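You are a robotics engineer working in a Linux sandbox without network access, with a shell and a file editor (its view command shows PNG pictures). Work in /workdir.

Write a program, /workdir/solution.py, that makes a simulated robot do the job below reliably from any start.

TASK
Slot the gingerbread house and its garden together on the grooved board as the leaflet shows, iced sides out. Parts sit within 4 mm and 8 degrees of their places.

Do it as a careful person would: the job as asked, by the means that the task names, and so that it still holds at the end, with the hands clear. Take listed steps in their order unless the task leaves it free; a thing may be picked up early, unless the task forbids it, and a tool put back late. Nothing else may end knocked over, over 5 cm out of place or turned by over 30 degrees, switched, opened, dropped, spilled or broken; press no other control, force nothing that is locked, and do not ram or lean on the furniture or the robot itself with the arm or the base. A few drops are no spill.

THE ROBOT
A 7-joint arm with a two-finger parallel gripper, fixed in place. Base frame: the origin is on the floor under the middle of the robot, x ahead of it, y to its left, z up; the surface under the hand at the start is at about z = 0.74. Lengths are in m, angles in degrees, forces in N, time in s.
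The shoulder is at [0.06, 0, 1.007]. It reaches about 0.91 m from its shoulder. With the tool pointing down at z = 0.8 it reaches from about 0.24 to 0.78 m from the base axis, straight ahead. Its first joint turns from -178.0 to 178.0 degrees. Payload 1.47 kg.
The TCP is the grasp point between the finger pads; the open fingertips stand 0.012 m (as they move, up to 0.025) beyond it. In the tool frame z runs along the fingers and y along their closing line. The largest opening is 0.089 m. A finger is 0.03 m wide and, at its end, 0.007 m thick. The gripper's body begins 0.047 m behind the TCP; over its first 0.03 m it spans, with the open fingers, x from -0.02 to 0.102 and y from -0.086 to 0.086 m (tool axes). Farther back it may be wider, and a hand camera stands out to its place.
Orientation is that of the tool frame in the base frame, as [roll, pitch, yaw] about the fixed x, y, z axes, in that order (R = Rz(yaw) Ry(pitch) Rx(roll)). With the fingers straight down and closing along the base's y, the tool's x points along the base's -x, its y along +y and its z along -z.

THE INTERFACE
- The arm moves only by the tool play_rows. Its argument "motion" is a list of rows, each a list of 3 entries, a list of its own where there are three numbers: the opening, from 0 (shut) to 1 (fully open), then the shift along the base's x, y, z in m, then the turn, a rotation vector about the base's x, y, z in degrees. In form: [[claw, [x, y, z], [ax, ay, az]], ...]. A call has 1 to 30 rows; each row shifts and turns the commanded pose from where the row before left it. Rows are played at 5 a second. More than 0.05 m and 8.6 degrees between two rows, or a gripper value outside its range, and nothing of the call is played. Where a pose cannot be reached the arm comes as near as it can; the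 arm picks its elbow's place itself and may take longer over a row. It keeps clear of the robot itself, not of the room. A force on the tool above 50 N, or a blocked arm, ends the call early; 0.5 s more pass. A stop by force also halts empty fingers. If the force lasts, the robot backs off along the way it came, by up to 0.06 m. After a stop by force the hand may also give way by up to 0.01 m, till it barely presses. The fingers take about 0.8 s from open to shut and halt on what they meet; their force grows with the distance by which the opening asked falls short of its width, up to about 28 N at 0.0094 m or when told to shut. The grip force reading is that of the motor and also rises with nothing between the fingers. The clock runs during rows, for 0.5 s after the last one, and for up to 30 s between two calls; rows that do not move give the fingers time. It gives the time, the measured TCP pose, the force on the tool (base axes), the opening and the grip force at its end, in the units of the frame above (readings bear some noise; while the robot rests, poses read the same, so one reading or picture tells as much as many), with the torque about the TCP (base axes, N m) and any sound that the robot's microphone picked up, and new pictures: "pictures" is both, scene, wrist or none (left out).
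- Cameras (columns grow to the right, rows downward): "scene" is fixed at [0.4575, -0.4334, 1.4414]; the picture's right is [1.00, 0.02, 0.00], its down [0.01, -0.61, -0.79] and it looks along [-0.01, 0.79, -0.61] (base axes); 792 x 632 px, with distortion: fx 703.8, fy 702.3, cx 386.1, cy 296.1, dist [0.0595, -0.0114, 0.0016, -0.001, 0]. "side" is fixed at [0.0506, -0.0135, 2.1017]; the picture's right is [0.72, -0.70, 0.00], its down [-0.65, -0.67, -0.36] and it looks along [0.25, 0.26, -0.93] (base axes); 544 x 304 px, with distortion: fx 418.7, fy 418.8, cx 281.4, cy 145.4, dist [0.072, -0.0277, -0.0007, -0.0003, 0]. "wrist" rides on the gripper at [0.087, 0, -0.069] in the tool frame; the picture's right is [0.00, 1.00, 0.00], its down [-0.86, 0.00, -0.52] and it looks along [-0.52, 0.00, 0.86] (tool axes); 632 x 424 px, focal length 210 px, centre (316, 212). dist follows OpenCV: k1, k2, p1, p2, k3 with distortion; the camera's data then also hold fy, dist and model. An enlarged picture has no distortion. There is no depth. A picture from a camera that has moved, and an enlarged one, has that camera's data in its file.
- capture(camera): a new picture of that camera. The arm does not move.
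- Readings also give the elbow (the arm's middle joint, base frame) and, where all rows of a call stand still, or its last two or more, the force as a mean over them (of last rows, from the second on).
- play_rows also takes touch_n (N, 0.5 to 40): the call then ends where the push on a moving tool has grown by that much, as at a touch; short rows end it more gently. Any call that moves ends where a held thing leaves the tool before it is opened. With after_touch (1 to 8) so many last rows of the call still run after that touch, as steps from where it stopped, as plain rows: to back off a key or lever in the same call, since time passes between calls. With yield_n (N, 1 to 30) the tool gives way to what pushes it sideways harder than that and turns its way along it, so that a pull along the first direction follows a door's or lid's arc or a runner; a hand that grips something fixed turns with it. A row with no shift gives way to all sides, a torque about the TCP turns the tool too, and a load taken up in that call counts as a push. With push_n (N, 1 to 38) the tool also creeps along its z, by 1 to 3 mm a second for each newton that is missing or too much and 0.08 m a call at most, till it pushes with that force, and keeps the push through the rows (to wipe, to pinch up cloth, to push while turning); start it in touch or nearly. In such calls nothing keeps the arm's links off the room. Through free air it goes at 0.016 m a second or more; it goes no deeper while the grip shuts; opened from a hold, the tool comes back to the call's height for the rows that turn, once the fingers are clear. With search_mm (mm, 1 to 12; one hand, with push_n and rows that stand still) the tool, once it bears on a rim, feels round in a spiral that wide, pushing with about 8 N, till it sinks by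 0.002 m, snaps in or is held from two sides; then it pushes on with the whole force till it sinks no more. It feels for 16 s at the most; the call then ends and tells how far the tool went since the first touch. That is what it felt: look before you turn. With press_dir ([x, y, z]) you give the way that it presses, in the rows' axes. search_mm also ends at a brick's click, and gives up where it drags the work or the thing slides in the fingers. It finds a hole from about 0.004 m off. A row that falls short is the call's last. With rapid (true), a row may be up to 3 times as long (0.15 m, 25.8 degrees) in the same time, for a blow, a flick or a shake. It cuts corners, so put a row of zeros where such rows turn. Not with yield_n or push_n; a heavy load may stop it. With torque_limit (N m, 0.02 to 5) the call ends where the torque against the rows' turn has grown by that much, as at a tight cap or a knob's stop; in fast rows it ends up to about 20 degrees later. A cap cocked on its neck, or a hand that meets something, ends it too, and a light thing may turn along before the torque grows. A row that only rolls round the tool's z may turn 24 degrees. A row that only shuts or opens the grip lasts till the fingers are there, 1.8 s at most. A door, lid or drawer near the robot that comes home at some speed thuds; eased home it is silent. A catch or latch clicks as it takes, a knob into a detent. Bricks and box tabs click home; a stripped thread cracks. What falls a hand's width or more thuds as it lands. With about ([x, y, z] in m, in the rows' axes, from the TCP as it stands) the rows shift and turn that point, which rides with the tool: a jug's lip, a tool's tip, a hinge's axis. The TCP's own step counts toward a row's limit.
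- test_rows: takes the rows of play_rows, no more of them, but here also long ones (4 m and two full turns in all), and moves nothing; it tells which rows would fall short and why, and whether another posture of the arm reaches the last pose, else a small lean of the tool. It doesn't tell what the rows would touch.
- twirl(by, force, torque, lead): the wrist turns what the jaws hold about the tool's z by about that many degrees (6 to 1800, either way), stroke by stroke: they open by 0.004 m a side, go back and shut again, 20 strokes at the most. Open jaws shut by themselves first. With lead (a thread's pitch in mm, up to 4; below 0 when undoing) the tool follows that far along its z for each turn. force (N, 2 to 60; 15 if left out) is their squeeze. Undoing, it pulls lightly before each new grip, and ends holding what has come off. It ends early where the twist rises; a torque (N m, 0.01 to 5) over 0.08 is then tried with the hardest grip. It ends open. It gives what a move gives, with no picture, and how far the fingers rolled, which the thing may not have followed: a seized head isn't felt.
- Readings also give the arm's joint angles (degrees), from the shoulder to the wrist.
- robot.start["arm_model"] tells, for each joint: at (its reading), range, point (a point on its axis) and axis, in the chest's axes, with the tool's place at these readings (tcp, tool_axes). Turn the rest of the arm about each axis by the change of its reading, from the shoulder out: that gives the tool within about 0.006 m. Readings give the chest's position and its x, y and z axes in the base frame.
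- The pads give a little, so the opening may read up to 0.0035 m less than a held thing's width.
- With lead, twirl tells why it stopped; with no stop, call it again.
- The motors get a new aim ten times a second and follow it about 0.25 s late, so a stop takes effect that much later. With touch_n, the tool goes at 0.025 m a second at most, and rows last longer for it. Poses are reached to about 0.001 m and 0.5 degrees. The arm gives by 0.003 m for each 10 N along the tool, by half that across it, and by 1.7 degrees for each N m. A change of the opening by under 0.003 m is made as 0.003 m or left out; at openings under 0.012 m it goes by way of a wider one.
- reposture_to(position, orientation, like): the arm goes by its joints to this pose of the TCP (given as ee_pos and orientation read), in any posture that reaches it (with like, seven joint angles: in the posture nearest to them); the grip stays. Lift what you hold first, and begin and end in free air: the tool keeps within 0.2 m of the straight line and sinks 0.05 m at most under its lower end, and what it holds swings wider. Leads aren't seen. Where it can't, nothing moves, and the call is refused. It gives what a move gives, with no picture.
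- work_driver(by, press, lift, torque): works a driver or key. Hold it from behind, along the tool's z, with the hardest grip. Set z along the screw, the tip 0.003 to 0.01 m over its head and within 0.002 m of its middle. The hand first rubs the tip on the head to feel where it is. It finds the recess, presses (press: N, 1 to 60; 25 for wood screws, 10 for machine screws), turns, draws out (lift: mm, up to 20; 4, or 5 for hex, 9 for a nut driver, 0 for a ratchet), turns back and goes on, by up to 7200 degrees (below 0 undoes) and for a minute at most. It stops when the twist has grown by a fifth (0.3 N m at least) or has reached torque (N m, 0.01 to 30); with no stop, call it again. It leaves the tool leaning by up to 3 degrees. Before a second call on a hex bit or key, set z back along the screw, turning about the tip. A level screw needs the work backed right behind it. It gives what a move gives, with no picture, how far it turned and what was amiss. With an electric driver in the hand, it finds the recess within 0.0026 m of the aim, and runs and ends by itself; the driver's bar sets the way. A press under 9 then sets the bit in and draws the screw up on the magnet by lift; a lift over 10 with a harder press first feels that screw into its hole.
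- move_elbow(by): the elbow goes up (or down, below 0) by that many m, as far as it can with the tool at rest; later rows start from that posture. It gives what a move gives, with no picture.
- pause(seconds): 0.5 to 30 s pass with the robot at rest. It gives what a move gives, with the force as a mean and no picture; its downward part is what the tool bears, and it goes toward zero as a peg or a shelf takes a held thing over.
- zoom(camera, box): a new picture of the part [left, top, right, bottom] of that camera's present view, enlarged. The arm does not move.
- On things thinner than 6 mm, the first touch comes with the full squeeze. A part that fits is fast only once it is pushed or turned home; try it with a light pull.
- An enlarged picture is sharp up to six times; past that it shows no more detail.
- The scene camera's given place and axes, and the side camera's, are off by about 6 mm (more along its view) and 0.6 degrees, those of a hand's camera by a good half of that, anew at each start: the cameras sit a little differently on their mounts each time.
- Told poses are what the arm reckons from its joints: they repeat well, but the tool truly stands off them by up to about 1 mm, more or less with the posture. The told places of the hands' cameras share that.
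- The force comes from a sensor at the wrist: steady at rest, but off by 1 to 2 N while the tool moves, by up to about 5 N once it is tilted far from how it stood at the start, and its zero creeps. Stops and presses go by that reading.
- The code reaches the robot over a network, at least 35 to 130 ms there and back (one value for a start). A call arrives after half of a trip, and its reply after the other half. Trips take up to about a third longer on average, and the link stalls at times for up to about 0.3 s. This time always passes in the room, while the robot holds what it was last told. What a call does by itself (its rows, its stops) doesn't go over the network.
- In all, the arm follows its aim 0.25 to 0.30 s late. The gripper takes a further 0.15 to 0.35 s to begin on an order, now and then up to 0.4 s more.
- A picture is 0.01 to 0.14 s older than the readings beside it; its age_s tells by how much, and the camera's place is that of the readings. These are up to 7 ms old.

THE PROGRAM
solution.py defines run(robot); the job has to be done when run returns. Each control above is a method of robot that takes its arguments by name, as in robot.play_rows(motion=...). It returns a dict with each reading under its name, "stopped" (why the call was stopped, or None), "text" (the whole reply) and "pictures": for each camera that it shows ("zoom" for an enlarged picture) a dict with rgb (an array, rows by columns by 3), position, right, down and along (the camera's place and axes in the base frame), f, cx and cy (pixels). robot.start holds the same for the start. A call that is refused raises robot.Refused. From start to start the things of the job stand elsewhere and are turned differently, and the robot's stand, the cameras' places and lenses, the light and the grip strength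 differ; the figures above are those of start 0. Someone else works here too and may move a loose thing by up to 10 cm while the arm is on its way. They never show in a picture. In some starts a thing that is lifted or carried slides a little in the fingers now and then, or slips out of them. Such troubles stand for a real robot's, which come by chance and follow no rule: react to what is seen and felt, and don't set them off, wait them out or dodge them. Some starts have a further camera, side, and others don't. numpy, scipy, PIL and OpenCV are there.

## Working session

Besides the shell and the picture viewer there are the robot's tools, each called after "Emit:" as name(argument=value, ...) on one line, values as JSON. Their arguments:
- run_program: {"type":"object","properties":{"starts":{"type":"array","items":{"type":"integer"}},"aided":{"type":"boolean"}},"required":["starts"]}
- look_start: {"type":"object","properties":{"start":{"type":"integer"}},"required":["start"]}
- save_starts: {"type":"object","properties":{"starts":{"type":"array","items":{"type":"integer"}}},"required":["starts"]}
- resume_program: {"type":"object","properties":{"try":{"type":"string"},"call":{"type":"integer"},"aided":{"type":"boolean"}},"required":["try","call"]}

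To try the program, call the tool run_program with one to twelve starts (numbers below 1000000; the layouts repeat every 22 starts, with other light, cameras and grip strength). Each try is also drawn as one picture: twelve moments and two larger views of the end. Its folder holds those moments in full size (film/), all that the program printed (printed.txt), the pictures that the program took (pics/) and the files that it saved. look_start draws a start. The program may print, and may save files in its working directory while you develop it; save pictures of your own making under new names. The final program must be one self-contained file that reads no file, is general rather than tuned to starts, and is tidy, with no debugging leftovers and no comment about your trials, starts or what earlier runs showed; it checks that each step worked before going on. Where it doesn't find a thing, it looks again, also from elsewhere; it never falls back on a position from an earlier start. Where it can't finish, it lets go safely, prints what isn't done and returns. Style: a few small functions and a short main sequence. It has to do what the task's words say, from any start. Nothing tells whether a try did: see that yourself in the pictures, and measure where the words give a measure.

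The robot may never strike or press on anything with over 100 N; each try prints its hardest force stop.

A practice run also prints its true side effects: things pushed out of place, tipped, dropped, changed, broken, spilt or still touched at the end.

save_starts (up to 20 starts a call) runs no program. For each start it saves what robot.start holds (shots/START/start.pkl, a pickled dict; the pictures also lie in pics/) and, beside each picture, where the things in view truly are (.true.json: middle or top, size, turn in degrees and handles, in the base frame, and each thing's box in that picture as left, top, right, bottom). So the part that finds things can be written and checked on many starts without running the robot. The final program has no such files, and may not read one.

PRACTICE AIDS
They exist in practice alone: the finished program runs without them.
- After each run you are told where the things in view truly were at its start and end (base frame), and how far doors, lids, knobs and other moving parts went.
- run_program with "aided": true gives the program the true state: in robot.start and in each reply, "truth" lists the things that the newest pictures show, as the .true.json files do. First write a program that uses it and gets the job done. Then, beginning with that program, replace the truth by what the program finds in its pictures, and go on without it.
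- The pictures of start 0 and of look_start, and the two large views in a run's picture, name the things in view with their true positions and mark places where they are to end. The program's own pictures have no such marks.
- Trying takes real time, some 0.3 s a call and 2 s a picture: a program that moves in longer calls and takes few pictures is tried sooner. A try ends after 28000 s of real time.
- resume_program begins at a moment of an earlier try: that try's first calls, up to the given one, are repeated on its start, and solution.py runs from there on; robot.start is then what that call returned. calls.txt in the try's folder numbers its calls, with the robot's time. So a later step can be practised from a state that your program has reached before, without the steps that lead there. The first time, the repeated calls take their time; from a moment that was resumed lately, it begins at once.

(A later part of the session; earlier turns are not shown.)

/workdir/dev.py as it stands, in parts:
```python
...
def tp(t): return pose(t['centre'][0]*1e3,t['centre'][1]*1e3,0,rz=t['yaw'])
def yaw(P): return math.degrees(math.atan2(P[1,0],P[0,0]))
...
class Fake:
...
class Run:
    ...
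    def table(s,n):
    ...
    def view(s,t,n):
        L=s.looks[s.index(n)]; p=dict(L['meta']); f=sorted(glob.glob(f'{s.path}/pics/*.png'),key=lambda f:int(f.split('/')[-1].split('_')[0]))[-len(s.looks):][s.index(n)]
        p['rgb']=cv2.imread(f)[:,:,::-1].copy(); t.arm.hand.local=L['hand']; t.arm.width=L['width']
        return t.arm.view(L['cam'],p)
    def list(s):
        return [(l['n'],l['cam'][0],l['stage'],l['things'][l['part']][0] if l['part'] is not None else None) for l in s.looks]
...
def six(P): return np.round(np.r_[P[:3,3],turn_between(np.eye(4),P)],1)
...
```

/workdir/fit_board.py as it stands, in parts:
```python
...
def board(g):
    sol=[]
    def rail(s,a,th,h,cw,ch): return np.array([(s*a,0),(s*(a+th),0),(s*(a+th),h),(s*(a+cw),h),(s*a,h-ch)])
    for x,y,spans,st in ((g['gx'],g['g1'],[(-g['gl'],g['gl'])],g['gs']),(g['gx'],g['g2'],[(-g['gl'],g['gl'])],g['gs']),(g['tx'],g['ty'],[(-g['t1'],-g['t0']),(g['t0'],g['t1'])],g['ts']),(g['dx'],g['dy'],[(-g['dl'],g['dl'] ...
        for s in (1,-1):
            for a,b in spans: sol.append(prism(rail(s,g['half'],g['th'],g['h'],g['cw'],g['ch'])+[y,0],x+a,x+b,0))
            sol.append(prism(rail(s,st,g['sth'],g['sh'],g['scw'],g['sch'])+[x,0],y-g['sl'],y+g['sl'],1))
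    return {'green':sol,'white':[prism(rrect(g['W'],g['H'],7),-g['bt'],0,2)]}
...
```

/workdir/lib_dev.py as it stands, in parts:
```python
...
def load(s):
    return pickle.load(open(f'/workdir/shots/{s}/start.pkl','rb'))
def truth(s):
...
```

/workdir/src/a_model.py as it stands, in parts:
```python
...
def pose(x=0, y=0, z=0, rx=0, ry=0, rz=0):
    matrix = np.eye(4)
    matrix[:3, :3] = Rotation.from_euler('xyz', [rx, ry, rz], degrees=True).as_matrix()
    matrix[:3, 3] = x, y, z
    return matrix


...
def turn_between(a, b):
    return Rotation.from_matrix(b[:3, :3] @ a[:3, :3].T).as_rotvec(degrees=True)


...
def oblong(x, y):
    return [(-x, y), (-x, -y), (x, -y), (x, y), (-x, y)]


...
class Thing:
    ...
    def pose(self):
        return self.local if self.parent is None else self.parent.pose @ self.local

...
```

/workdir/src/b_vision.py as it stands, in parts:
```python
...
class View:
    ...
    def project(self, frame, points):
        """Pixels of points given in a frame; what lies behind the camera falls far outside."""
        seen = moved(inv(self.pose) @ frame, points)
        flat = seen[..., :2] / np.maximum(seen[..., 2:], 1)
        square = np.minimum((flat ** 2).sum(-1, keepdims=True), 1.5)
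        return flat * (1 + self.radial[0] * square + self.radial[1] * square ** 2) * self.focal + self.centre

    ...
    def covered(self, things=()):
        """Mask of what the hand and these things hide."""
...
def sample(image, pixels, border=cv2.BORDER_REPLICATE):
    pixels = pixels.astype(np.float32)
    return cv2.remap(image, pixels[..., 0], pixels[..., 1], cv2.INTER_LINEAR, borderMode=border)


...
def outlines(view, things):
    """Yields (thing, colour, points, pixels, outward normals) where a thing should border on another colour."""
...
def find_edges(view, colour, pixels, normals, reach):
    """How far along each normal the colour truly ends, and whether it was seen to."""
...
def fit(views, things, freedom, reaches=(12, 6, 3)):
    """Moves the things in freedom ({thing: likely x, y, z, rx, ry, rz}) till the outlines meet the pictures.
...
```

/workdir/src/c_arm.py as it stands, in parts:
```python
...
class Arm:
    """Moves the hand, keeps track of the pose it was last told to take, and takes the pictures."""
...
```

View /workdir/pics/wb_wrist.png

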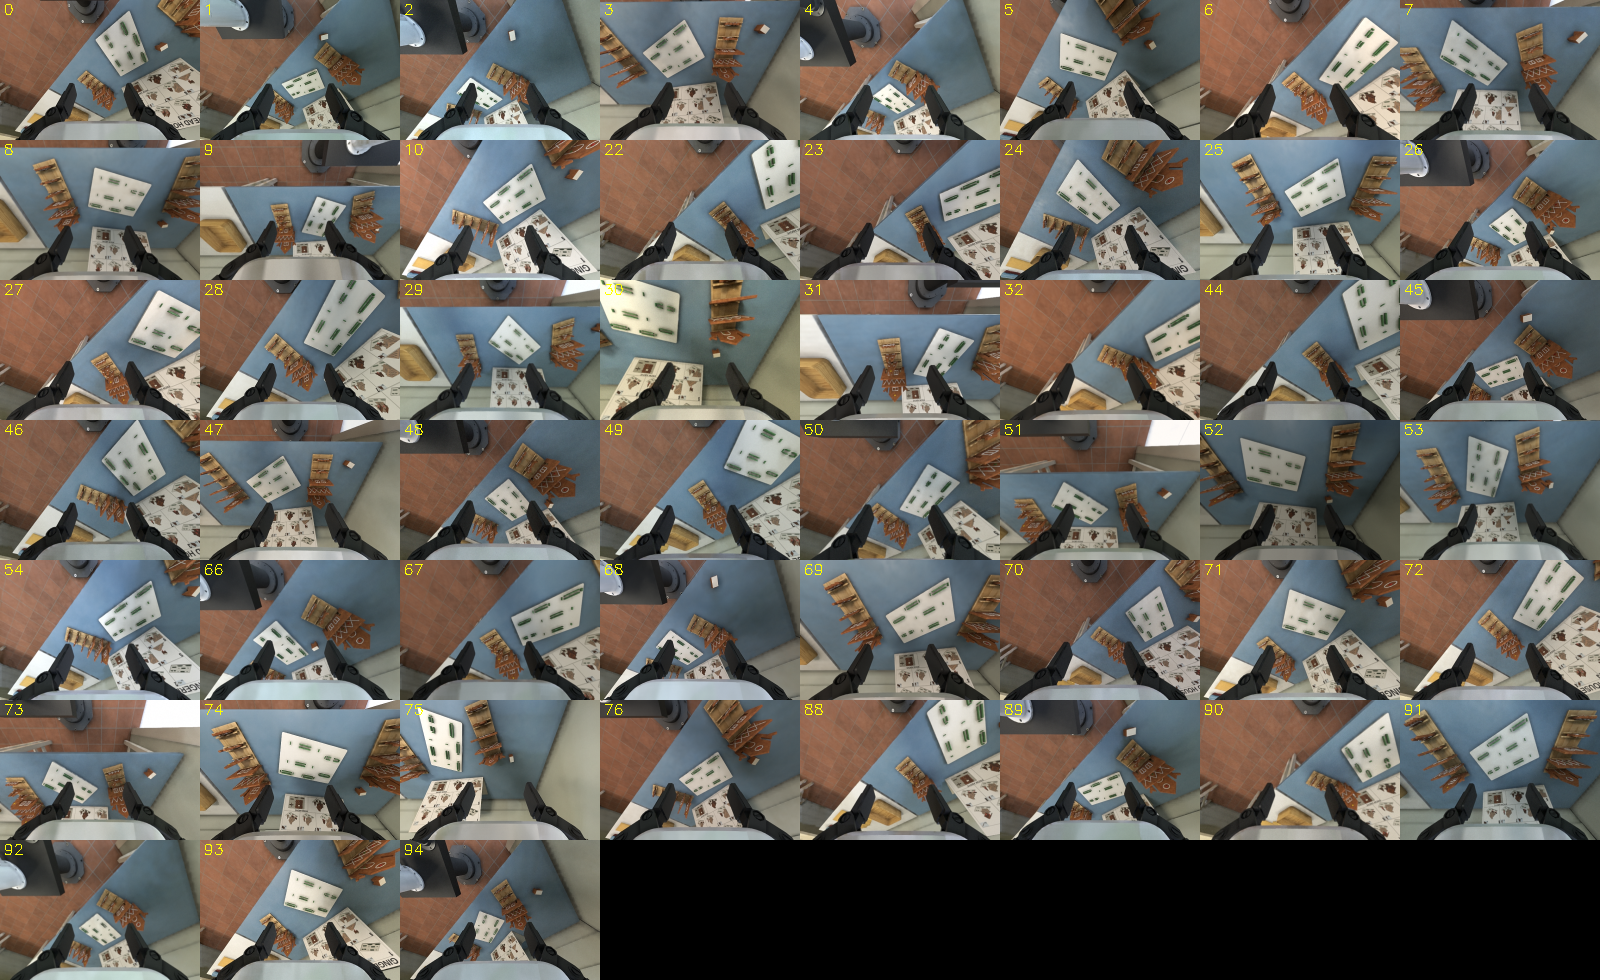

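View /workdir/pics/wb_scene.png

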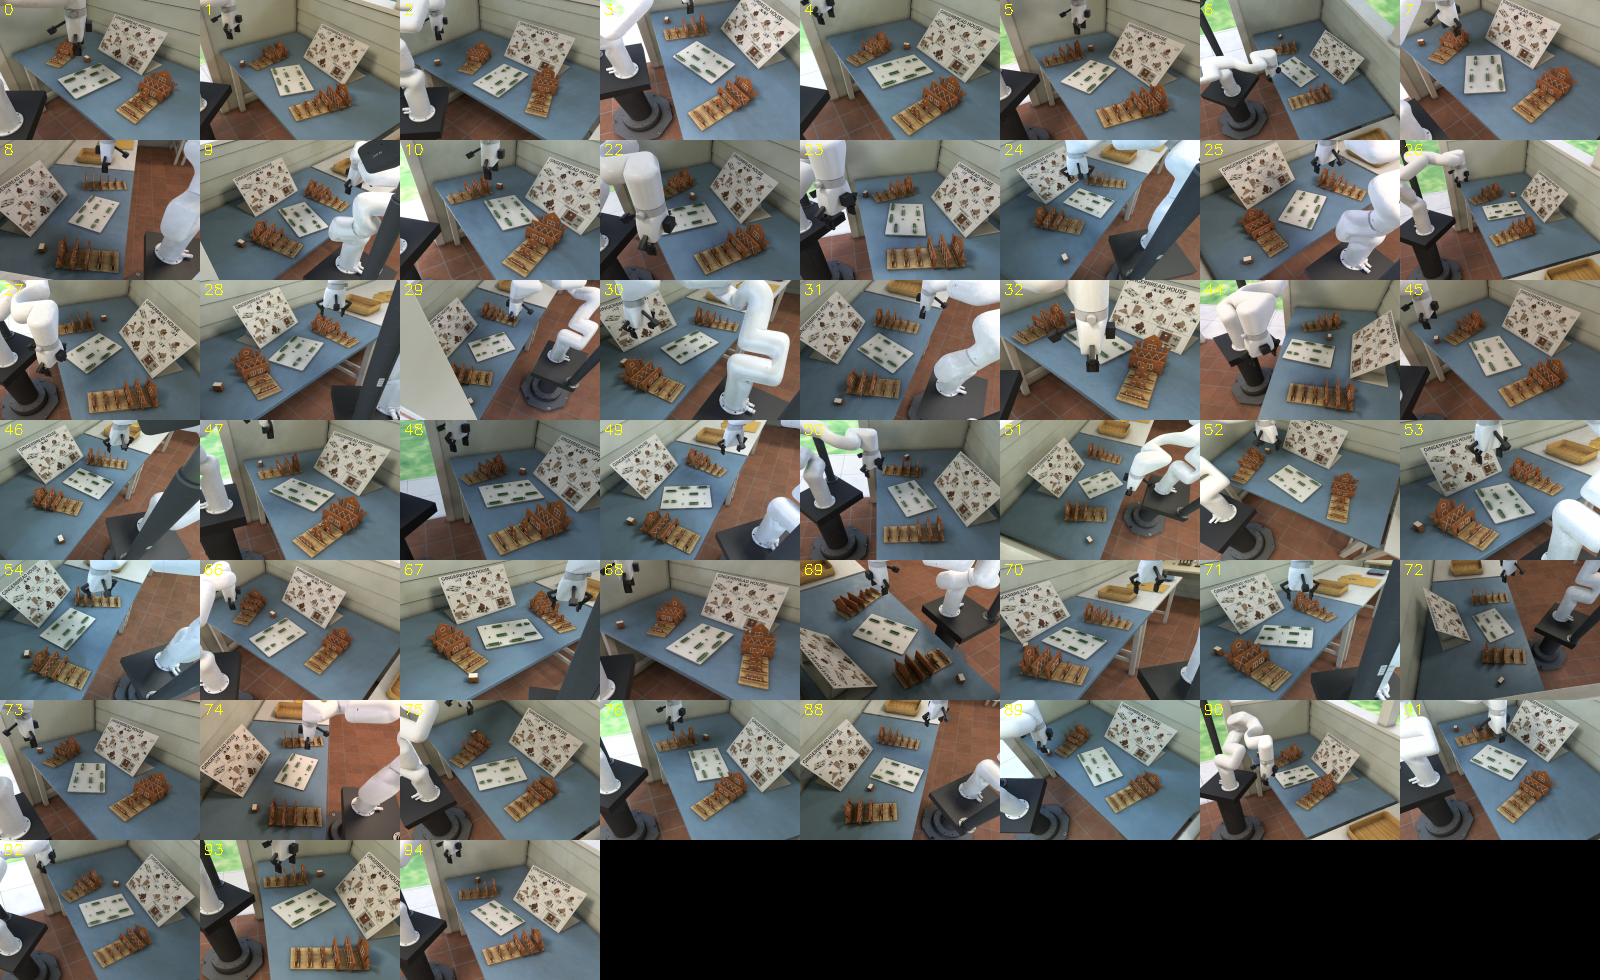

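```bash
cd /workdir && cat > t_wb.py <<'EOF'
from dev import *
import lib_dev,os
S=sorted(int(x) for x in os.listdir('shots'))
def stats(view,board):
    g=np.array([(x,y,0) for x in range(-140,141,10) for y in range(-90,91,10)],float)
    ring=np.vstack([np.linspace(a,b,25) for a,b in zip(oblong(175,125),oblong(175,125)[1:])]); ring=np.insert(ring,2,-10,1)
    out=[]
    for pts in (g,ring):
        px=view.project(board,pts)[None]; ok=sample(1-view.covered(),px,cv2.BORDER_CONSTANT)[0]>0
        c=sample(view.rgb,px)[0][ok]
        if len(c)<10: out.append(np.full(3,np.nan)); continue
        c=c+4; out.append(np.array([np.median(np.log(c[:,0]/c[:,1])),np.median(np.log(c[:,2]/c[:,1])),np.median(c[:,1])]))
    return out
f=lambda o:' '.join('%5.2f %5.2f %3.0f |'%tuple(x) for x in o)
if __name__=='__main__':
  for s in S:
    st=lib_dev.load(s); arm=Arm(Fake(st)); b=[t for t in lib_dev.truth(s) if 'board' in t['name']][0]
    B=tp(b); B[2,3]=750
    print('%3d'%s,*[f(stats(arm.view(c,st['pictures'][c]),B)) for c in ('wrist','scene')])
EOF
python3 t_wb.py
```

```text
  0  0.02 -0.07 171 | -0.18  0.10 115 |  0.01 -0.06 165 | -0.17  0.10 115 |
  1 -0.01 -0.10 204 | -0.21  0.08 127 |  0.05 -0.12 188 | -0.14  0.04 110 |
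  2 -0.03 -0.04 237 | -0.22  0.13 143 |  0.01 -0.06 187 | -0.19  0.12 110 |
  3  0.04 -0.07 172 | -0.15  0.09 109 |  0.00 -0.02 201 | -0.18  0.15 128 |
  4  0.02 -0.07 236 | -0.14  0.07 134 |  0.01 -0.08 184 | -0.20  0.11 110 |
  5  0.03 -0.09 192 | -0.15  0.07 118 |  0.04 -0.08 190 | -0.16  0.09 112 |
  6  0.04 -0.08 208 | -0.14  0.10 134 | -0.02 -0.03 159 | -0.21  0.13  96 |
  7 -0.01 -0.04 172 | -0.20  0.13 110 |  0.02 -0.03 183 | -0.16  0.12 113 |
  8  0.03 -0.08 190 | -0.17  0.10 110 |  0.06 -0.07 174 | -0.14  0.10 103 |
  9 -0.01 -0.04 169 | -0.20  0.12 107 |  0.01 -0.05 165 | -0.17  0.11 103 |
 10 -0.00 -0.04 210 | -0.19  0.14 126 | -0.02 -0.03 168 | -0.19  0.12  95 |
 22 -0.01 -0.05 193 | -0.21  0.11 120 | -0.01 -0.03 151 | -0.21  0.14  92 |
 23  0.02 -0.06 182 | -0.19  0.15 117 | -0.01 -0.03 179 | -0.20  0.15 110 |
 24  0.01 -0.06 187 | -0.17  0.11 110 | -0.03 -0.02 193 | -0.23  0.15 111 |
 25  0.00 -0.05 203 | -0.20  0.12 125 |  0.05 -0.06 188 | -0.15  0.12 113 |
 26  0.02 -0.08 213 | -0.18  0.10 133 |  0.03 -0.08 180 | -0.16  0.10 119 |
 27  0.02 -0.06 200 | -0.17  0.11 122 |  0.02 -0.07 167 | -0.17  0.09  98 |
 28 -0.02 -0.05 168 | -0.20  0.12 101 | -0.02 -0.03 178 | -0.20  0.13 111 |
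 29 -0.03 -0.04 205 | -0.23  0.13 121 |  0.01 -0.04 174 | -0.19  0.14 103 |
 30  0.02 -0.14 206 | -0.16  0.01 127 | -0.02 -0.04 168 | -0.21  0.12 109 |
 31 -0.00 -0.03 184 | -0.19  0.14 112 | -0.00 -0.04 164 | -0.19  0.13 100 |
 32  0.05 -0.11 183 | -0.16  0.09 114 |  0.01 -0.07 186 | -0.19  0.12 111 |
 44  0.00 -0.06 168 | -0.20  0.12 102 |  0.04 -0.08 174 | -0.16  0.09 107 |
 45  0.05 -0.08 180 | -0.14  0.09 106 |  0.06 -0.09 175 | -0.15  0.09 105 |
 46 -0.02 -0.05 173 | -0.21  0.13 109 | -0.04 -0.05 195 | -0.23  0.13 124 |
 47  0.02 -0.08 169 | -0.16  0.09 109 | -0.01 -0.06 175 | -0.19  0.11 112 |
 48  0.03 -0.07 186 | -0.17  0.11 112 | -0.02 -0.02 149 | -0.24  0.16  90 |
 49 -0.03 -0.04 193 | -0.23  0.13 110 | -0.03 -0.03 200 | -0.23  0.15 117 |
 50 -0.02 -0.03 181 | -0.20  0.14 108 | -0.03 -0.02 156 | -0.20  0.14  95 |
 51  0.01 -0.08 174 | -0.18  0.09 103 | -0.01 -0.09 180 | -0.20  0.07 106 |
 52  0.02 -0.09 141 | -0.18  0.08  83 |  0.01 -0.08 205 | -0.19  0.09 122 |
 53 -0.03 -0.05 155 | -0.21  0.12  99 | -0.02 -0.04 173 | -0.21  0.13 110 |
 54 -0.03 -0.02 188 | -0.22  0.17 118 | -0.09 -0.02 174 | -0.29  0.16 107 |
 66 -0.00 -0.04 208 | -0.20  0.13 128 |  0.04 -0.07 194 | -0.16  0.11 117 |
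 67  0.00 -0.07 161 | -0.19  0.12 105 | -0.01 -0.08 185 | -0.20  0.10 122 |
 68  0.03 -0.04 195 | -0.16  0.13 113 |  0.04 -0.05 180 | -0.16  0.12 105 |
 69  0.04 -0.08 186 | -0.16  0.09 107 |  0.05 -0.08 175 | -0.06 -0.04 114 |
 70  0.02 -0.03 165 | -0.17  0.15  99 | -0.02 -0.04 183 | -0.21  0.13 110 |
 71  0.02 -0.07 185 | -0.17  0.08 118 | -0.03 -0.03 188 | -0.23  0.12 126 |
 72  0.02 -0.06 185 | -0.17  0.11 107 |  0.01 -0.06 141 | -0.15  0.09  86 |
 73  0.01 -0.06 197 | -0.17  0.10 122 |  0.00 -0.05 164 | -0.19  0.12 105 |
 74  0.03 -0.07 215 | -0.17  0.09 129 |  0.11 -0.11 198 | -0.08  0.05 121 |
 75  0.03 -0.08 238 | -0.15  0.09 142 |  0.02 -0.09 185 | -0.17  0.09 105 |
 76  0.05 -0.08 185 | -0.15  0.10 104 | -0.02 -0.05 184 | -0.22  0.11 100 |
 88  0.02 -0.07 210 | -0.18  0.10 118 |  0.02 -0.08 199 | -0.17  0.09 118 |
 89  0.02 -0.08 200 | -0.18  0.10 123 | -0.07 -0.03 202 | -0.27  0.13 114 |
 90  0.02 -0.08 193 | -0.18  0.10 123 |  0.01 -0.06 177 | -0.17  0.09 106 |
 91 -0.04 -0.02 187 | -0.24  0.15 108 | -0.03 -0.02 202 | -0.23  0.15 113 |
 92  0.01 -0.09 211 | -0.18  0.09 122 |  0.00 -0.05 178 | -0.18  0.10  97 |
 93  0.03 -0.09 209 | -0.15  0.07 133 |  0.03 -0.10 187 | -0.16  0.06 115 |
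 94  0.04 -0.08 192 | -0.16  0.09 113 |  0.04 -0.06 200 | -0.16  0.11 118 |
```

```bash
cd /workdir && cat > t_v.py <<'EOF'
from t_wb import *
for name in ('033_start30','033_start22','033_start32'):
    r=Run(name); print(name,len(r.looks))
    tl,_=r.table(r.looks[-1]['n']); B=tl.board.pose
    for L in r.looks[:12]+r.looks[12::12]:
        t,_=r.table(L['n']); v=r.view(t,L['n']); print(L['n'],L['cam'],L['key'],f(stats(v,B)),np.round(v.rgb.mean((0,1))))
EOF
python3 t_v.py
```

```text
033_start30 29
3 wrist wrist  0.02 -0.15 245 | -0.13 -0.01 142 | [141. 143. 126.]
5 wrist wrist  0.02 -0.14 238 | -0.15  0.01 146 | [146. 141. 123.]
7 wrist wrist  0.01 -0.13 203 | -0.16  0.01 143 | [154. 139. 119.]
8 scene scene -0.03 -0.04 164 | -0.21  0.12 109 | [121. 123. 120.]
10 wrist wrist  0.01 -0.14 242 | -0.16  0.02 150 | [144. 145. 131.]
12 wrist wrist  0.01 -0.14 243 | -0.15  0.00 142 | [144. 140. 124.]
14 wrist wrist  0.00 -0.10 257 | -0.15  0.01 170 | [148. 147. 133.]
16 wrist wrist  0.01 -0.14 240 | -0.15  0.01 152 | [144. 138. 121.]
19 wrist wrist  0.01 -0.14 244 | -0.17  0.02 146 | [149. 129. 108.]
21 wrist wrist  0.02 -0.15 241 | -0.16  0.01 146 | [139. 132. 116.]
23 wrist wrist  0.03 -0.15 226 | -0.14  0.00 139 | [141. 141. 127.]
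25 wrist wrist  0.03 -0.15 236 | -0.14  0.00 143 | [146. 146. 131.]
27 wrist wrist  0.00 -0.14 254 | -0.15  0.01 154 | [145. 138. 122.]
51 wrist wrist  0.02 -0.14 240 | -0.15  0.01 144 | [144. 139. 122.]
033_start22 186
2 wrist wrist -0.01 -0.06 186 | -0.20  0.09 118 | [137. 133. 124.]
4 wrist wrist -0.00 -0.07 215 | -0.19  0.09 127 | [125. 131. 128.]
6 wrist wrist -0.00 -0.07 180 | -0.19  0.09 106 | [120. 124. 120.]
7 scene scene -0.01 -0.03 173 | -0.21  0.15 107 | [ 96. 100.  98.]
10 wrist wrist -0.00 -0.06 197 | -0.20  0.10 127 | [124. 130. 125.]
12 wrist wrist -0.00 -0.06 229 | -0.19  0.09 147 | [134. 136. 131.]
14 wrist wrist -0.01 -0.06 208 | -0.19  0.10 132 | [125. 130. 129.]
16 wrist wrist -0.01 -0.05 203 | -0.19  0.09 123 | [124. 122. 116.]
20 wrist wrist   nan   nan nan |   nan   nan nan | [111. 121. 120.]
25 wrist wrist -0.02 -0.05 157 | -0.19  0.09 114 | [114. 119. 116.]
32 wrist zoom -0.00 -0.06 190 | -0.19  0.08 119 | [131. 134. 129.]
34 wrist zoom -0.01 -0.05 166 | -0.19  0.09 120 | [117. 124. 123.]
36 wrist zoom -0.01 -0.07 156 | -0.19  0.08 112 | [111. 121. 122.]
82 wrist zoom  0.41 -0.44  64 | -0.19  0.07 100 | [90. 92. 89.]
130 wrist zoom  0.42 -0.41  75 | -0.19  0.07 103 | [93. 96. 93.]
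175 wrist wrist  0.01 -0.09 121 | -0.19  0.08 101 | [117. 118. 112.]
209 wrist wrist  0.08 -0.15 124 | -0.18  0.08 124 | [137. 135. 130.]
234 wrist wrist  0.04 -0.15 109 | -0.20  0.10 123 | [123. 116. 109.]
259 wrist zoom   nan   nan nan |   nan   nan nan | [109. 112. 107.]
285 wrist wrist  0.05 -0.18  97 | -0.19  0.09 107 | [118. 116. 110.]
317 wrist zoom   nan   nan nan | -0.18  0.09 147 | [123. 134. 137.]
361 wrist wrist  0.06 -0.13 142 | -0.18  0.08 125 | [137. 136. 129.]
398 wrist zoom   nan   nan nan |   nan   nan nan | [82. 92. 93.]
445 wrist zoom  0.00 -0.07 148 | -0.19  0.12 116 | [107. 111. 111.]
481 wrist wrist  0.42 -0.41  64 | -0.13  0.02 126 | [ 98. 102.  98.]
528 wrist wrist  0.02 -0.10  87 | -0.15  0.08 105 | [112. 111. 110.]
562 wrist zoom  0.01 -0.07 163 | -0.19  0.13 122 | [115. 121. 122.]
033_start32 117
7 wrist wrist  0.06 -0.12 190 | -0.13  0.06 109 | [136. 122. 108.]
9 wrist wrist  0.06 -0.12 181 | -0.13  0.05 108 | [123. 121. 114.]
11 wrist wrist  0.07 -0.12 153 | -0.13  0.05  86 | [107. 105.  99.]
12 scene scene  0.02 -0.08 202 | -0.17  0.09 116 | [120. 119. 112.]
15 wrist wrist  0.05 -0.11 166 | -0.14  0.06 108 | [127. 125. 116.]
17 wrist wrist  0.05 -0.11 184 | -0.12  0.04 116 | [122. 119. 111.]
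19 wrist wrist  0.05 -0.11 168 | -0.13  0.06 110 | [111. 106.  97.]
21 wrist wrist  0.05 -0.12 166 | -0.12  0.05  99 | [119. 114. 105.]
23 wrist wrist  0.07 -0.12 173 | -0.13  0.06  98 | [126. 123. 115.]
25 wrist wrist  0.06 -0.12 164 | -0.13  0.06  92 | [113. 107. 100.]
27 wrist wrist  0.07 -0.12 216 | -0.13  0.06 128 | [138. 117. 102.]
29 wrist wrist  0.05 -0.11 177 | -0.13  0.06 112 | [126. 118. 107.]
31 wrist wrist  0.05 -0.11 181 | -0.13  0.05 114 | [128. 126. 119.]
76 wrist zoom  0.07 -0.13 143 | -0.12  0.02 106 | [119. 112. 100.]
125 wrist zoom  0.09 -0.18 112 | -0.12  0.02 101 | [114.  99.  83.]
165 wrist wrist  0.41 -0.41  73 | -0.10  0.02 109 | [109. 103.  92.]
200 wrist wrist  0.13 -0.19 136 | -0.11  0.03 116 | [124. 121. 112.]
229 wrist zoom  0.03 -0.11 120 | -0.16  0.03  74 | [72. 79. 78.]
270 wrist wrist  0.08 -0.15 150 | -0.14  0.07 125 | [137. 123. 110.]
294 wrist wrist  0.09 -0.16 161 | -0.14  0.06 120 | [137. 121. 107.]
323 wrist zoom   nan   nan nan |   nan   nan nan | [139. 124. 104.]
```

```bash
cd /workdir && cat > t_v.py <<'EOF'
from t_wb import *
for s in S:
    p=lib_dev.load(s)['pictures']['wrist']; print(s,p['rgb'].shape[:2],{k:(np.round(v,3).tolist()) for k,v in p.items() if k in('f','fy','cx','cy','dist')},p.get('model'))
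EOF
python3 t_v.py | head -30; head -30 runs/033_start22/dev.log
```

```text
0 (424, 632) {'f': 209.9, 'cx': 316.0, 'cy': 212.0} None
1 (424, 632) {'f': 209.9, 'cx': 316.0, 'cy': 212.0} None
2 (424, 632) {'f': 209.9, 'cx': 316.0, 'cy': 212.0} None
3 (424, 632) {'f': 209.9, 'cx': 316.0, 'cy': 212.0} None
4 (424, 632) {'f': 209.9, 'cx': 316.0, 'cy': 212.0} None
5 (424, 632) {'f': 209.9, 'cx': 316.0, 'cy': 212.0} None
6 (424, 632) {'f': 209.9, 'cx': 316.0, 'cy': 212.0} None
7 (424, 632) {'f': 209.9, 'cx': 316.0, 'cy': 212.0} None
8 (424, 632) {'f': 209.9, 'cx': 316.0, 'cy': 212.0} None
9 (424, 632) {'f': 209.9, 'cx': 316.0, 'cy': 212.0} None
10 (424, 632) {'f': 209.9, 'cx': 316.0, 'cy': 212.0} None
22 (424, 632) {'f': 209.9, 'cx': 316.0, 'cy': 212.0} None
23 (424, 632) {'f': 209.9, 'cx': 316.0, 'cy': 212.0} None
24 (424, 632) {'f': 209.9, 'cx': 316.0, 'cy': 212.0} None
25 (424, 632) {'f': 209.9, 'cx': 316.0, 'cy': 212.0} None
26 (424, 632) {'f': 209.9, 'cx': 316.0, 'cy': 212.0} None
27 (424, 632) {'f': 209.9, 'cx': 316.0, 'cy': 212.0} None
28 (424, 632) {'f': 209.9, 'cx': 316.0, 'cy': 212.0} None
29 (424, 632) {'f': 209.9, 'cx': 316.0, 'cy': 212.0} None
30 (424, 632) {'f': 209.9, 'cx': 316.0, 'cy': 212.0} None
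31 (424, 632) {'f': 209.9, 'cx': 316.0, 'cy': 212.0} None
32 (424, 632) {'f': 209.9, 'cx': 316.0, 'cy': 212.0} None
44 (424, 632) {'f': 209.9, 'cx': 316.0, 'cy': 212.0} None
45 (424, 632) {'f': 209.9, 'cx': 316.0, 'cy': 212.0} None
46 (424, 632) {'f': 209.9, 'cx': 316.0, 'cy': 212.0} None
47 (424, 632) {'f': 209.9, 'cx': 316.0, 'cy': 212.0} None
48 (424, 632) {'f': 209.9, 'cx': 316.0, 'cy': 212.0} None
49 (424, 632) {'f': 209.9, 'cx': 316.0, 'cy': 212.0} None
50 (424, 632) {'f': 209.9, 'cx': 316.0, 'cy': 212.0} None
51 (424, 632) {'f': 209.9, 'cx': 316.0, 'cy': 212.0} None
drops {6: 0.23, 7: 0.45, 8: 0.43, 9: 0.41, 10: 0.85}
survey n=16 board [392.3 316.8 750.6 0.3 -0.1 -143.1]
== window gable n=16
  plan F30 > board 30 depth 12
  measure n=20 window gable 0.84 true-est [-0.0 -1.9 -0.5] yaw 0 tilt 0
  held n=23 w 6.0/7.0
  measure n=25 board 0.89 true-est [-1.7 -1.5 0.9] yaw 0 tilt 0
  touch n=28 [0.6 1.0 -1.3 0.1 -0.1 0.0]
  measure n=38 window gable 0.94 true-est [-2.2 -0.7 -0.2] yaw 0 tilt 0
  in place True [0.3 0.2 -1.2 0.0 0.2 -0.0]
== door gable n=38
  plan F20 > board 20 depth 12
  measure n=41 door gable 0.85 true-est [1.2 -1.2 -0.5] yaw 0 tilt 0
  held n=44 w 5.6/7.0
  measure n=47 board 0.78 true-est [1.5 2.0 1.0] yaw 0 tilt 0
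  touch n=50 [-0.5 0.3 -1.3 0.0 0.1 -0.1]
  measure n=60 door gable 0.90 true-est [2.3 0.2 -0.4] yaw -1 tilt 0
  in place True [-1.0 0.2 -0.8 0.1 -0.3 -0.2]
== wall n=60
  plan F0 > board 0 depth 100
  measure n=63 wall 0.89 true-est [2.4 -2.5 0.0] yaw 0 tilt 0
  held n=66 w 6.0/7.0
  measure n=69 board 0.86 true-est [-0.1 1.2 -0.1] yaw 0 tilt 0
  touch n=74 [0.1 -0.5 -1.2 -0.3 -0.2 -0.0]
  measure n=84 wall 0.96 true-est [-0.4 1.0 1.0] yaw 0 tilt 0
  in place True [0.5 -0.6 -2.0 0.2 0.0 -0.2]
== wall n=84
  plan F0 > board 0 depth 100
  measure n=87 wall 0.93 true-est [0.9 -2.6 0.0] yaw 1 tilt 0
  held n=90 w 6.0/7.0
```

```bash
cd /workdir && cat > t_v.py <<'EOF'
from t_wb import *
import collections
D=collections.defaultdict(collections.Counter)
for s in S:
    for t in lib_dev.truth(s): D[t['name']][(tuple(t['size']),t['centre'][2])]+=1
for k,v in D.items(): print(k,dict(v))
import glob
for d in sorted(glob.glob('runs/03[123]*')):
    L=open(d+'/dev.log').read().splitlines(); print(d[5:],[l for l in L if l.startswith('survey')])
EOF
python3 t_v.py | cut -c1-300
```

```text
grooved board {((0.3, 0.2, 0.019), 0.749): 51}
gingerbread fence {((0.064, 0.007, 0.038), 0.767): 102}
gingerbread dog {((0.06, 0.007, 0.06), 0.778): 51}
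gingerbread wall {((0.13, 0.007, 0.078), 0.787): 102}
gingerbread roof {((0.14, 0.007, 0.085), 0.79): 102}
gingerbread door gable {((0.154, 0.007, 0.135), 0.815): 51}
gingerbread short tree {((0.066, 0.007, 0.066), 0.781): 51}
gingerbread tall tree {((0.066, 0.007, 0.098), 0.797): 51}
gingerbread window gable {((0.154, 0.007, 0.135), 0.815): 51}
gingerbread chimney {((0.036, 0.024, 0.044), 0.762): 51}
cooling rack {((0.11, 0.315, 0.02), 0.75): 25, ((0.11, 0.275, 0.02), 0.75): 28}
leaflet {((0.42, 0.193, 0.265), 0.873): 11}
031_start0 ['survey n=16 board [390.7 315.7 749.9 0.0 -0.0 -143.2]']
031_start1 ['survey n=15 board [503.9 338.3 749.7 -0.0 -0.0 -63.3]']
031_start10 ['survey n=17 board [481.8 418.1 750.4 -0.0 -0.0 -53.1]']
031_start2 ['survey n=16 board [483.1 266.3 749.5 0.1 -0.0 45.7]']
031_start4 ['survey n=16 board [457.2 458.5 749.9 0.1 0.0 41.9]']
031_start5 ['survey n=15 board [468.5 280.9 749.9 -0.0 0.0 72.1]']
031_start6 ['survey n=16 board [435.6 377.8 749.7 -0.0 0.1 155.0]']
031_start8 ['survey n=16 board [458.8 -230.0 750.1 -0.0 -0.0 76.1]']
032_start0 ['survey n=16 board [390.8 315.6 750.3 -0.0 -0.1 -143.2]']
032_start2 ['survey n=16 board [483.3 266.4 749.4 0.0 -0.1 45.7]']
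032_start4 ['survey n=16 board [457.4 458.5 749.7 0.1 0.0 41.9]']
032_start5 ['survey n=15 board [468.6 280.9 749.9 0.0 0.0 72.1]']
032_start6 ['survey n=16 board [435.6 377.8 749.8 0.0 -0.0 155.0]']
032_start8 ['survey n=16 board [458.7 -230.2 750.1 -0.0 -0.0 76.2]']
033_start22 ['survey n=16 board [392.3 316.8 750.6 0.3 -0.1 -143.1]']
033_start24 ['survey n=15 board [483.3 264.4 749.3 -0.1 -0.1 45.7]']
033_start25 ['survey n=16 board [480.8 -44.5 750.3 -0.1 0.1 -60.2]']
033_start29 ['survey n=17 board [517.0 130.3 750.3 0.1 0.1 51.4]']
033_start30 []
033_start32 ['survey n=33 board [481.9 418.8 750.2 0.1 0.0 -53.1]']
```

```bash
cd /workdir && python3 lg.py 033_start22 | cut -c1-700
```

```text
033_start22 12 parts
== chimney #157 
  plan F0 > board 0 depth 10 | m #160 0.88 [-2.2 -0.3 0.2] yaw -180 tilt 0 | held #163 w 34.3/36 |  ! 165 None ['heard: thud'] | LET FALL at [380 476 958] | 
  id #183 chimney True 0.96 [371 507 763] [371 507 740] normal [-0.71 -0.70 -0.00] [-1 2 0.3] yaw -180 tilt 0 | review #183 6 
  plan F0 > board 0 depth 10 | held #189 w 34.8/36 | no touch #194 [-0.1 -0.2 -2.3 0.1 0.1 0.2] | in place True
== short tree #204 
  plan F20 > board 20 depth 12 | m #207 0.30 [0.8 -2.3 0.0] yaw 0 tilt 0 | m #207 0.88 [-0.5 -2.6 0.0] yaw 1 tilt 0 | 
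  id #223 short tree True 0.87 [618 92 784] [619 91 750] normal [0.71 0.70 0.00] [-1.4 -2.1 -1.8] yaw 0 tilt 0 
  plan F20 > board 20 depth 12 | m #226 0.42 [-1.4 -2.1 -1.8] yaw 0 tilt 0 | 
  id #242 short tree True 0.84 [619 92 783] [619 92 751] normal [0.71 0.70 0.02] [-1.2 -2.6 -2.7] yaw 0 tilt 0 
  plan F20 > board 20 depth 12 | m #245 0.42 [-1.2 -2.6 -2.7] yaw 0 tilt 0 | 
  id #261 short tree True 0.88 [618 92 784] [619 92 750] normal [0.71 0.70 0.02] [-0.9 -2.5 -2.0] yaw 1 tilt 0 
  plan F10 > board 10 depth 12 | m #264 0.42 [-0.9 -2.5 -2.0] yaw 1 tilt 0 | 
  id #280 short tree True 0.84 [618 93 784] [619 93 750] normal [0.71 0.70 0.02] [-0.7 -2.8 -2.3] yaw 0 tilt 0 | 
  id #297 short tree True 0.85 [618 93 785] [619 93 751] normal [0.71 0.70 0.02] [-1 -2.8 -2.5] yaw 0 tilt 0 | review #297 2 
  plan F20 > board 20 depth 12 | m #300 0.49 [-0.8 -2.6 -2.5] yaw 0 tilt 0 | held #303 w 5.3/7 |  ! 305 None ['heard: thud'] | LET FALL at [447 167 901] | 
  id #323 short tree True 0.78 [487 78 771] [488 79 739] normal [1.00 -0.01 0.01] [-0 0.8 0.8] yaw -0 tilt 0 | review #323 9 
  plan F10 > board 10 depth 12 | held #331 w 5.3/7 | m #334 0.65 [-3.8 -0.7 1.3] yaw -1 tilt 0 | touch #337 [0.6 0.4 -1.3 0.1 -0.1 0.0] | in place True
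== tall tree #347 
  plan F0 > board 0 depth 67 | m #350 0.63 [-0.5 -2.5 0.0] yaw 0 tilt 0 | held #353 w 6.0/7 |  ! 355 None ['heard: thud'] | LET FALL at [488 165 923] | 
  id #373 tall tree True 0.83 [621 80 768] [596 123 765] normal [-0.02 -0.05 -1.00] [2 3.2 -0.5] yaw 0 tilt 90 | review #373 9 
  plan E32 > None 30 depth 0 | m #376 0.89 [2.4 2.6 -0.3] yaw 0 tilt 90 | reach #379 True [0.6 0.2 1.5] | held #381 w 47.6/52 | touch #387 [0.6 -3 -0.4 -0 -0.2 0.2] | m #398 0.87 [-2.3 2 -0.5] yaw 0 tilt 90 | in place False [-493.5 -12.3 -54.3 -34.8 -106.2 106.7] 
  plan E20 > rack 65 depth 12 | m #401 0.81 [-2.2 0.8 -0.2] yaw 0 tilt 90 | reach #404 True [-0.7 -0.4 -3.3] | held #406 w 47.3/52 | m #410 0.85 [-0.5 -5.5 0.9] yaw -1 tilt 6 | no touch #414 [0.1 0.9 -1.2 0.1 -0.2 0.1] | m #424 0.85 [0.5 -2.2 -3.0] yaw 1 tilt 0 | in place False [248.2 300.5 -1.3 -0.5 0 7.4] 
  plan F0 > board 0 depth 67 | m #427 0.73 [-2.4 -1.7 -2.9] yaw 1 tilt 0 | held #430 w 5.6/7 | m #432 0.93 [-1.6 -1.4 -2.3] yaw -0 tilt 0 | touch #436 [0.1 0.4 1.5 -0.2 0.1 0.1] | pressed [0.1 0.9 1.5 -0 -0 0.0] | m #447 0.85 [0.3 -2.1 -0.3] yaw 0 tilt 0 | in place True
== fence #447 
  plan F10 > board 11 depth 12 | m #450 0.74 [3.5 -2.7 0.1] yaw 0 tilt 0 | held #453 w 5.6/7 | LET FALL at [337 462 852] | 
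  id #473 fence True 0.92 [292 464 761] [293 465 738] normal [-0.06 -1.00 -0.02] [1.3 1.4 1.7] yaw 180 tilt 0 | review #473 6 
  plan F9 > board 11 depth 12 | held #479 w 5.6/7 | m #481 0.65 [0.9 0.8 -2.2] yaw -180 tilt 6 | touch #484 [-0.2 0.3 3.4 -0.1 -0.1 -0.2] | pressed [0.3 0 2.6 -0.3 -0.9 -0.1] | m #495 0.87 [1.6 0.8 2.6] yaw 180 tilt 0 | in place False [-1 0.7 -3.3 1.1 0.1 0.6] 
  plan F10 > board 11 depth 12 | m #498 0.71 [1.5 1.4 2.6] yaw 180 tilt 0 | held #501 w 5.6/7 | m #503 0.72 [1.8 0.9 2.2] yaw -180 tilt 4 | no touch #506 [0.3 -0.4 -3.2 0.1 0.1 0.2] | m #516 0.91 [1.3 0.3 2.7] yaw -180 tilt 0 | in place True
== fence #516 
  plan F10 > board 11 depth 12 | m #519 0.63 [-0.9 -2.6 0.0] yaw 0 tilt 0 | held #522 w 6.0/7 |  ! 524 None ['heard: thud'] | LET FALL at [316 363 835] | 
  id #542 fence True 0.84 [333 371 765] [333 372 750] normal [0.60 -0.80 -0.01] [1.2 -0 0.1] yaw -180 tilt 0 | review #542 10
   plain offsets 1(0.94) 1(0.90) 2(0.96) 1(0.96) 2(0.95) 1(0.96) 2(0.89)
```

```bash
cd /workdir && cat > t_cal.py <<'EOF'
from dev import *
def resid(views,things,watch):
    out=[]
    for v in views:
        r=[]
        for thing,colour,points,pixels,normals in outlines(v,things):
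            if thing in watch:
                sh,seen=find_edges(v,colour,pixels,normals,3); r+=list(sh[seen])
        r=np.array(r); out.append('%d:%.2f/%.2f'%(len(r),np.median(r) if len(r) else 0,np.median(np.abs(r-np.median(r))) if len(r) else 0))
    return ' '.join(out)
for name in sys.argv[1:]:
    r=Run(name); ns=[L['n'] for L in r.looks if L['cam']=='wrist']
    n0=[L['n'] for L in r.looks if L['stage']=='take'][0]
    t,_=r.table(n0); cam=t.arm.cameras['wrist']; told=Arm(Fake(r.start)).cameras['wrist'].local
    print(name,'used',six(inv(told)@cam.local),six(t.board.pose),[(x['centre'],x['yaw']) for L in r.looks[:3] for x in L['truth'] or [] if 'board' in x['name']][:1])
    V=[r.view(t,n) for n in ns if n<n0]
    print(resid(V,[t.board],[t.board]))
    c0,b0=cam.local,t.board.local
    for fs in (0.98,0.99,1,1.01,1.02):
        cam.local,t.board.local=c0,pose(*b0[:2,3],750,rz=yaw(b0))
        for v in V: v.focal=np.array([209.9,209.9])*fs
        met=fit(V,[t.board],{t.board:(8,8,0,0,0,4),cam:(4,4,5,.5,.5,.5)},(6,3,3,3))
        print(fs,np.round(np.r_[(inv(told)@cam.local)[:3,3],turn_between(np.eye(4),inv(told)@cam.local)],2),six(t.board.pose),'%.2f'%met[t.board],resid(V,[t.board],[t.board]))
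EOF
python3 t_cal.py 033_start22 032_start0 033_start24
```

```text
033_start22 used [-0.3  1.9 -1.4 -0.5 -0.2  0. ] [ 392.3  316.8  750.6    0.3   -0.1 -143.1] [([0.391, 0.315, 0.749], -143.0)]
90:-0.23/0.14 92:0.05/0.22 117:-0.10/0.27 317:-0.07/0.37 353:-0.28/0.30 370:-0.26/0.43 360:-0.21/0.55
0.98 [-0.14  3.6   4.26 -0.01 -0.26 -0.08] [ 392.4  317.   750.    -0.    -0.  -142.9] 0.83 88:-0.10/0.54 93:0.47/0.52 117:0.08/0.70 314:0.04/0.40 356:-0.33/0.34 373:-0.33/0.49 360:-0.13/0.49
0.99 [-0.18  2.43  1.63 -0.27 -0.26 -0.02] [ 392.4  317.   750.    -0.    -0.  -143. ] 0.85 90:-0.14/0.38 94:0.22/0.33 124:0.05/0.61 315:0.01/0.37 357:-0.29/0.30 369:-0.33/0.46 359:-0.15/0.51
1 [-0.21  1.39 -0.94 -0.5  -0.26  0.04] [ 392.5  316.9  750.    -0.    -0.  -143.1] 0.84 90:-0.20/0.18 93:0.10/0.23 117:-0.01/0.34 319:-0.04/0.40 354:-0.25/0.30 368:-0.26/0.44 363:-0.14/0.53
1.01 [-0.15  0.29 -3.51 -0.74 -0.26  0.01] [ 392.5  316.9  750.    -0.    -0.  -143. ] 0.84 90:-0.40/0.29 94:-0.09/0.26 119:-0.14/0.31 319:-0.08/0.42 351:-0.26/0.33 370:-0.22/0.42 364:-0.13/0.59
1.02 [-0.04 -0.92 -6.08 -0.99 -0.26 -0.07] [ 392.5  316.9  750.    -0.    -0.  -143. ] 0.85 91:-0.79/0.53 95:-0.29/0.32 122:-0.36/0.51 320:-0.14/0.41 351:-0.21/0.35 371:-0.23/0.42 362:-0.16/0.58
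032_start0 used [-0.5 -0.2 -6.4 -0.2 -0.   0.1] [ 390.8  315.6  750.3   -0.    -0.1 -143.2] [([0.391, 0.315, 0.749], -143.0)]
97:-0.22/0.20 93:-0.14/0.21 125:-0.17/0.16 299:-0.14/0.27 334:-0.22/0.26 371:-0.16/0.29 356:-0.22/0.31
0.98 [-0.44  1.86 -0.9   0.3  -0.02  0.02] [ 390.8  315.6  750.    -0.    -0.  -143.1] 0.84 96:-0.08/0.56 87:0.11/0.65 120:-0.07/0.55 300:-0.13/0.33 330:-0.32/0.33 370:-0.20/0.30 359:-0.27/0.34
0.99 [-0.48  0.67 -3.54  0.03 -0.03  0.07] [ 390.8  315.6  750.    -0.    -0.  -143.1] 0.84 95:-0.19/0.39 88:0.03/0.38 114:-0.11/0.33 303:-0.11/0.28 331:-0.29/0.31 369:-0.16/0.28 357:-0.24/0.32
1 [-0.49 -0.45 -6.17 -0.21 -0.03  0.09] [ 390.8  315.6  750.    -0.    -0.  -143.2] 0.84 98:-0.21/0.21 90:-0.10/0.22 115:-0.14/0.18 299:-0.14/0.27 333:-0.22/0.28 371:-0.14/0.28 357:-0.19/0.29
1.01 [-0.5  -1.54 -8.78 -0.44 -0.02  0.09] [ 390.8  315.5  750.    -0.    -0.  -143.2] 0.84 98:-0.37/0.24 95:-0.34/0.25 129:-0.34/0.22 301:-0.17/0.28 329:-0.19/0.27 373:-0.14/0.30 357:-0.21/0.31
1.02 [ -0.49  -2.67 -11.38  -0.68  -0.02   0.1 ] [ 390.8  315.5  750.    -0.    -0.  -143.2] 0.84 102:-0.62/0.40 96:-0.56/0.43 123:-0.58/0.46 302:-0.22/0.33 330:-0.21/0.35 374:-0.19/0.37 359:-0.25/0.40
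033_start24 used [ 0.3 -3.6 -0.6 -0.1  0.2  0.1] [483.3 264.4 749.3  -0.1  -0.1  45.7] [([0.483, 0.265, 0.749], 46.0)]
137:-0.17/0.28 106:-0.07/0.37 152:-0.15/0.27 369:-0.14/0.20 399:-0.27/0.26 357:-0.21/0.21 319:-0.19/0.19
0.98 [ 0.24 -1.19  3.96  0.38  0.21  0.17] [483.3 264.4 750.    0.    0.   45.7] 0.86 137:0.03/0.69 98:0.14/0.53 145:0.21/0.64 366:-0.18/0.24 397:-0.38/0.32 352:-0.21/0.30 317:-0.16/0.26
0.99 [ 0.29 -2.18  1.43  0.15  0.22  0.12] [483.3 264.4 750.    0.    0.   45.7] 0.88 138:-0.11/0.52 98:0.08/0.41 144:0.07/0.32 367:-0.17/0.20 394:-0.33/0.29 353:-0.25/0.26 315:-0.16/0.20
1 [ 0.38 -3.02 -1.13 -0.05  0.2   0.09] [483.3 264.4 750.    0.    0.   45.7] 0.88 133:-0.22/0.24 107:-0.08/0.31 151:-0.09/0.31 366:-0.16/0.21 395:-0.30/0.28 355:-0.22/0.24 319:-0.18/0.20
1.01 [ 0.45 -3.95 -3.7  -0.26  0.21 -0.04] [483.3 264.4 750.    0.    0.   45.9] 0.88 138:-0.25/0.17 106:-0.34/0.25 151:-0.25/0.33 368:-0.14/0.22 397:-0.28/0.29 358:-0.21/0.24 315:-0.22/0.22
1.02 [ 0.48 -4.97 -6.25 -0.49  0.23 -0.2 ] [483.2 264.5 750.    0.    0.   46. ] 0.87 139:-0.29/0.18 106:-0.51/0.29 149:-0.44/0.46 369:-0.19/0.27 395:-0.26/0.36 358:-0.20/0.22 317:-0.30/0.29
```

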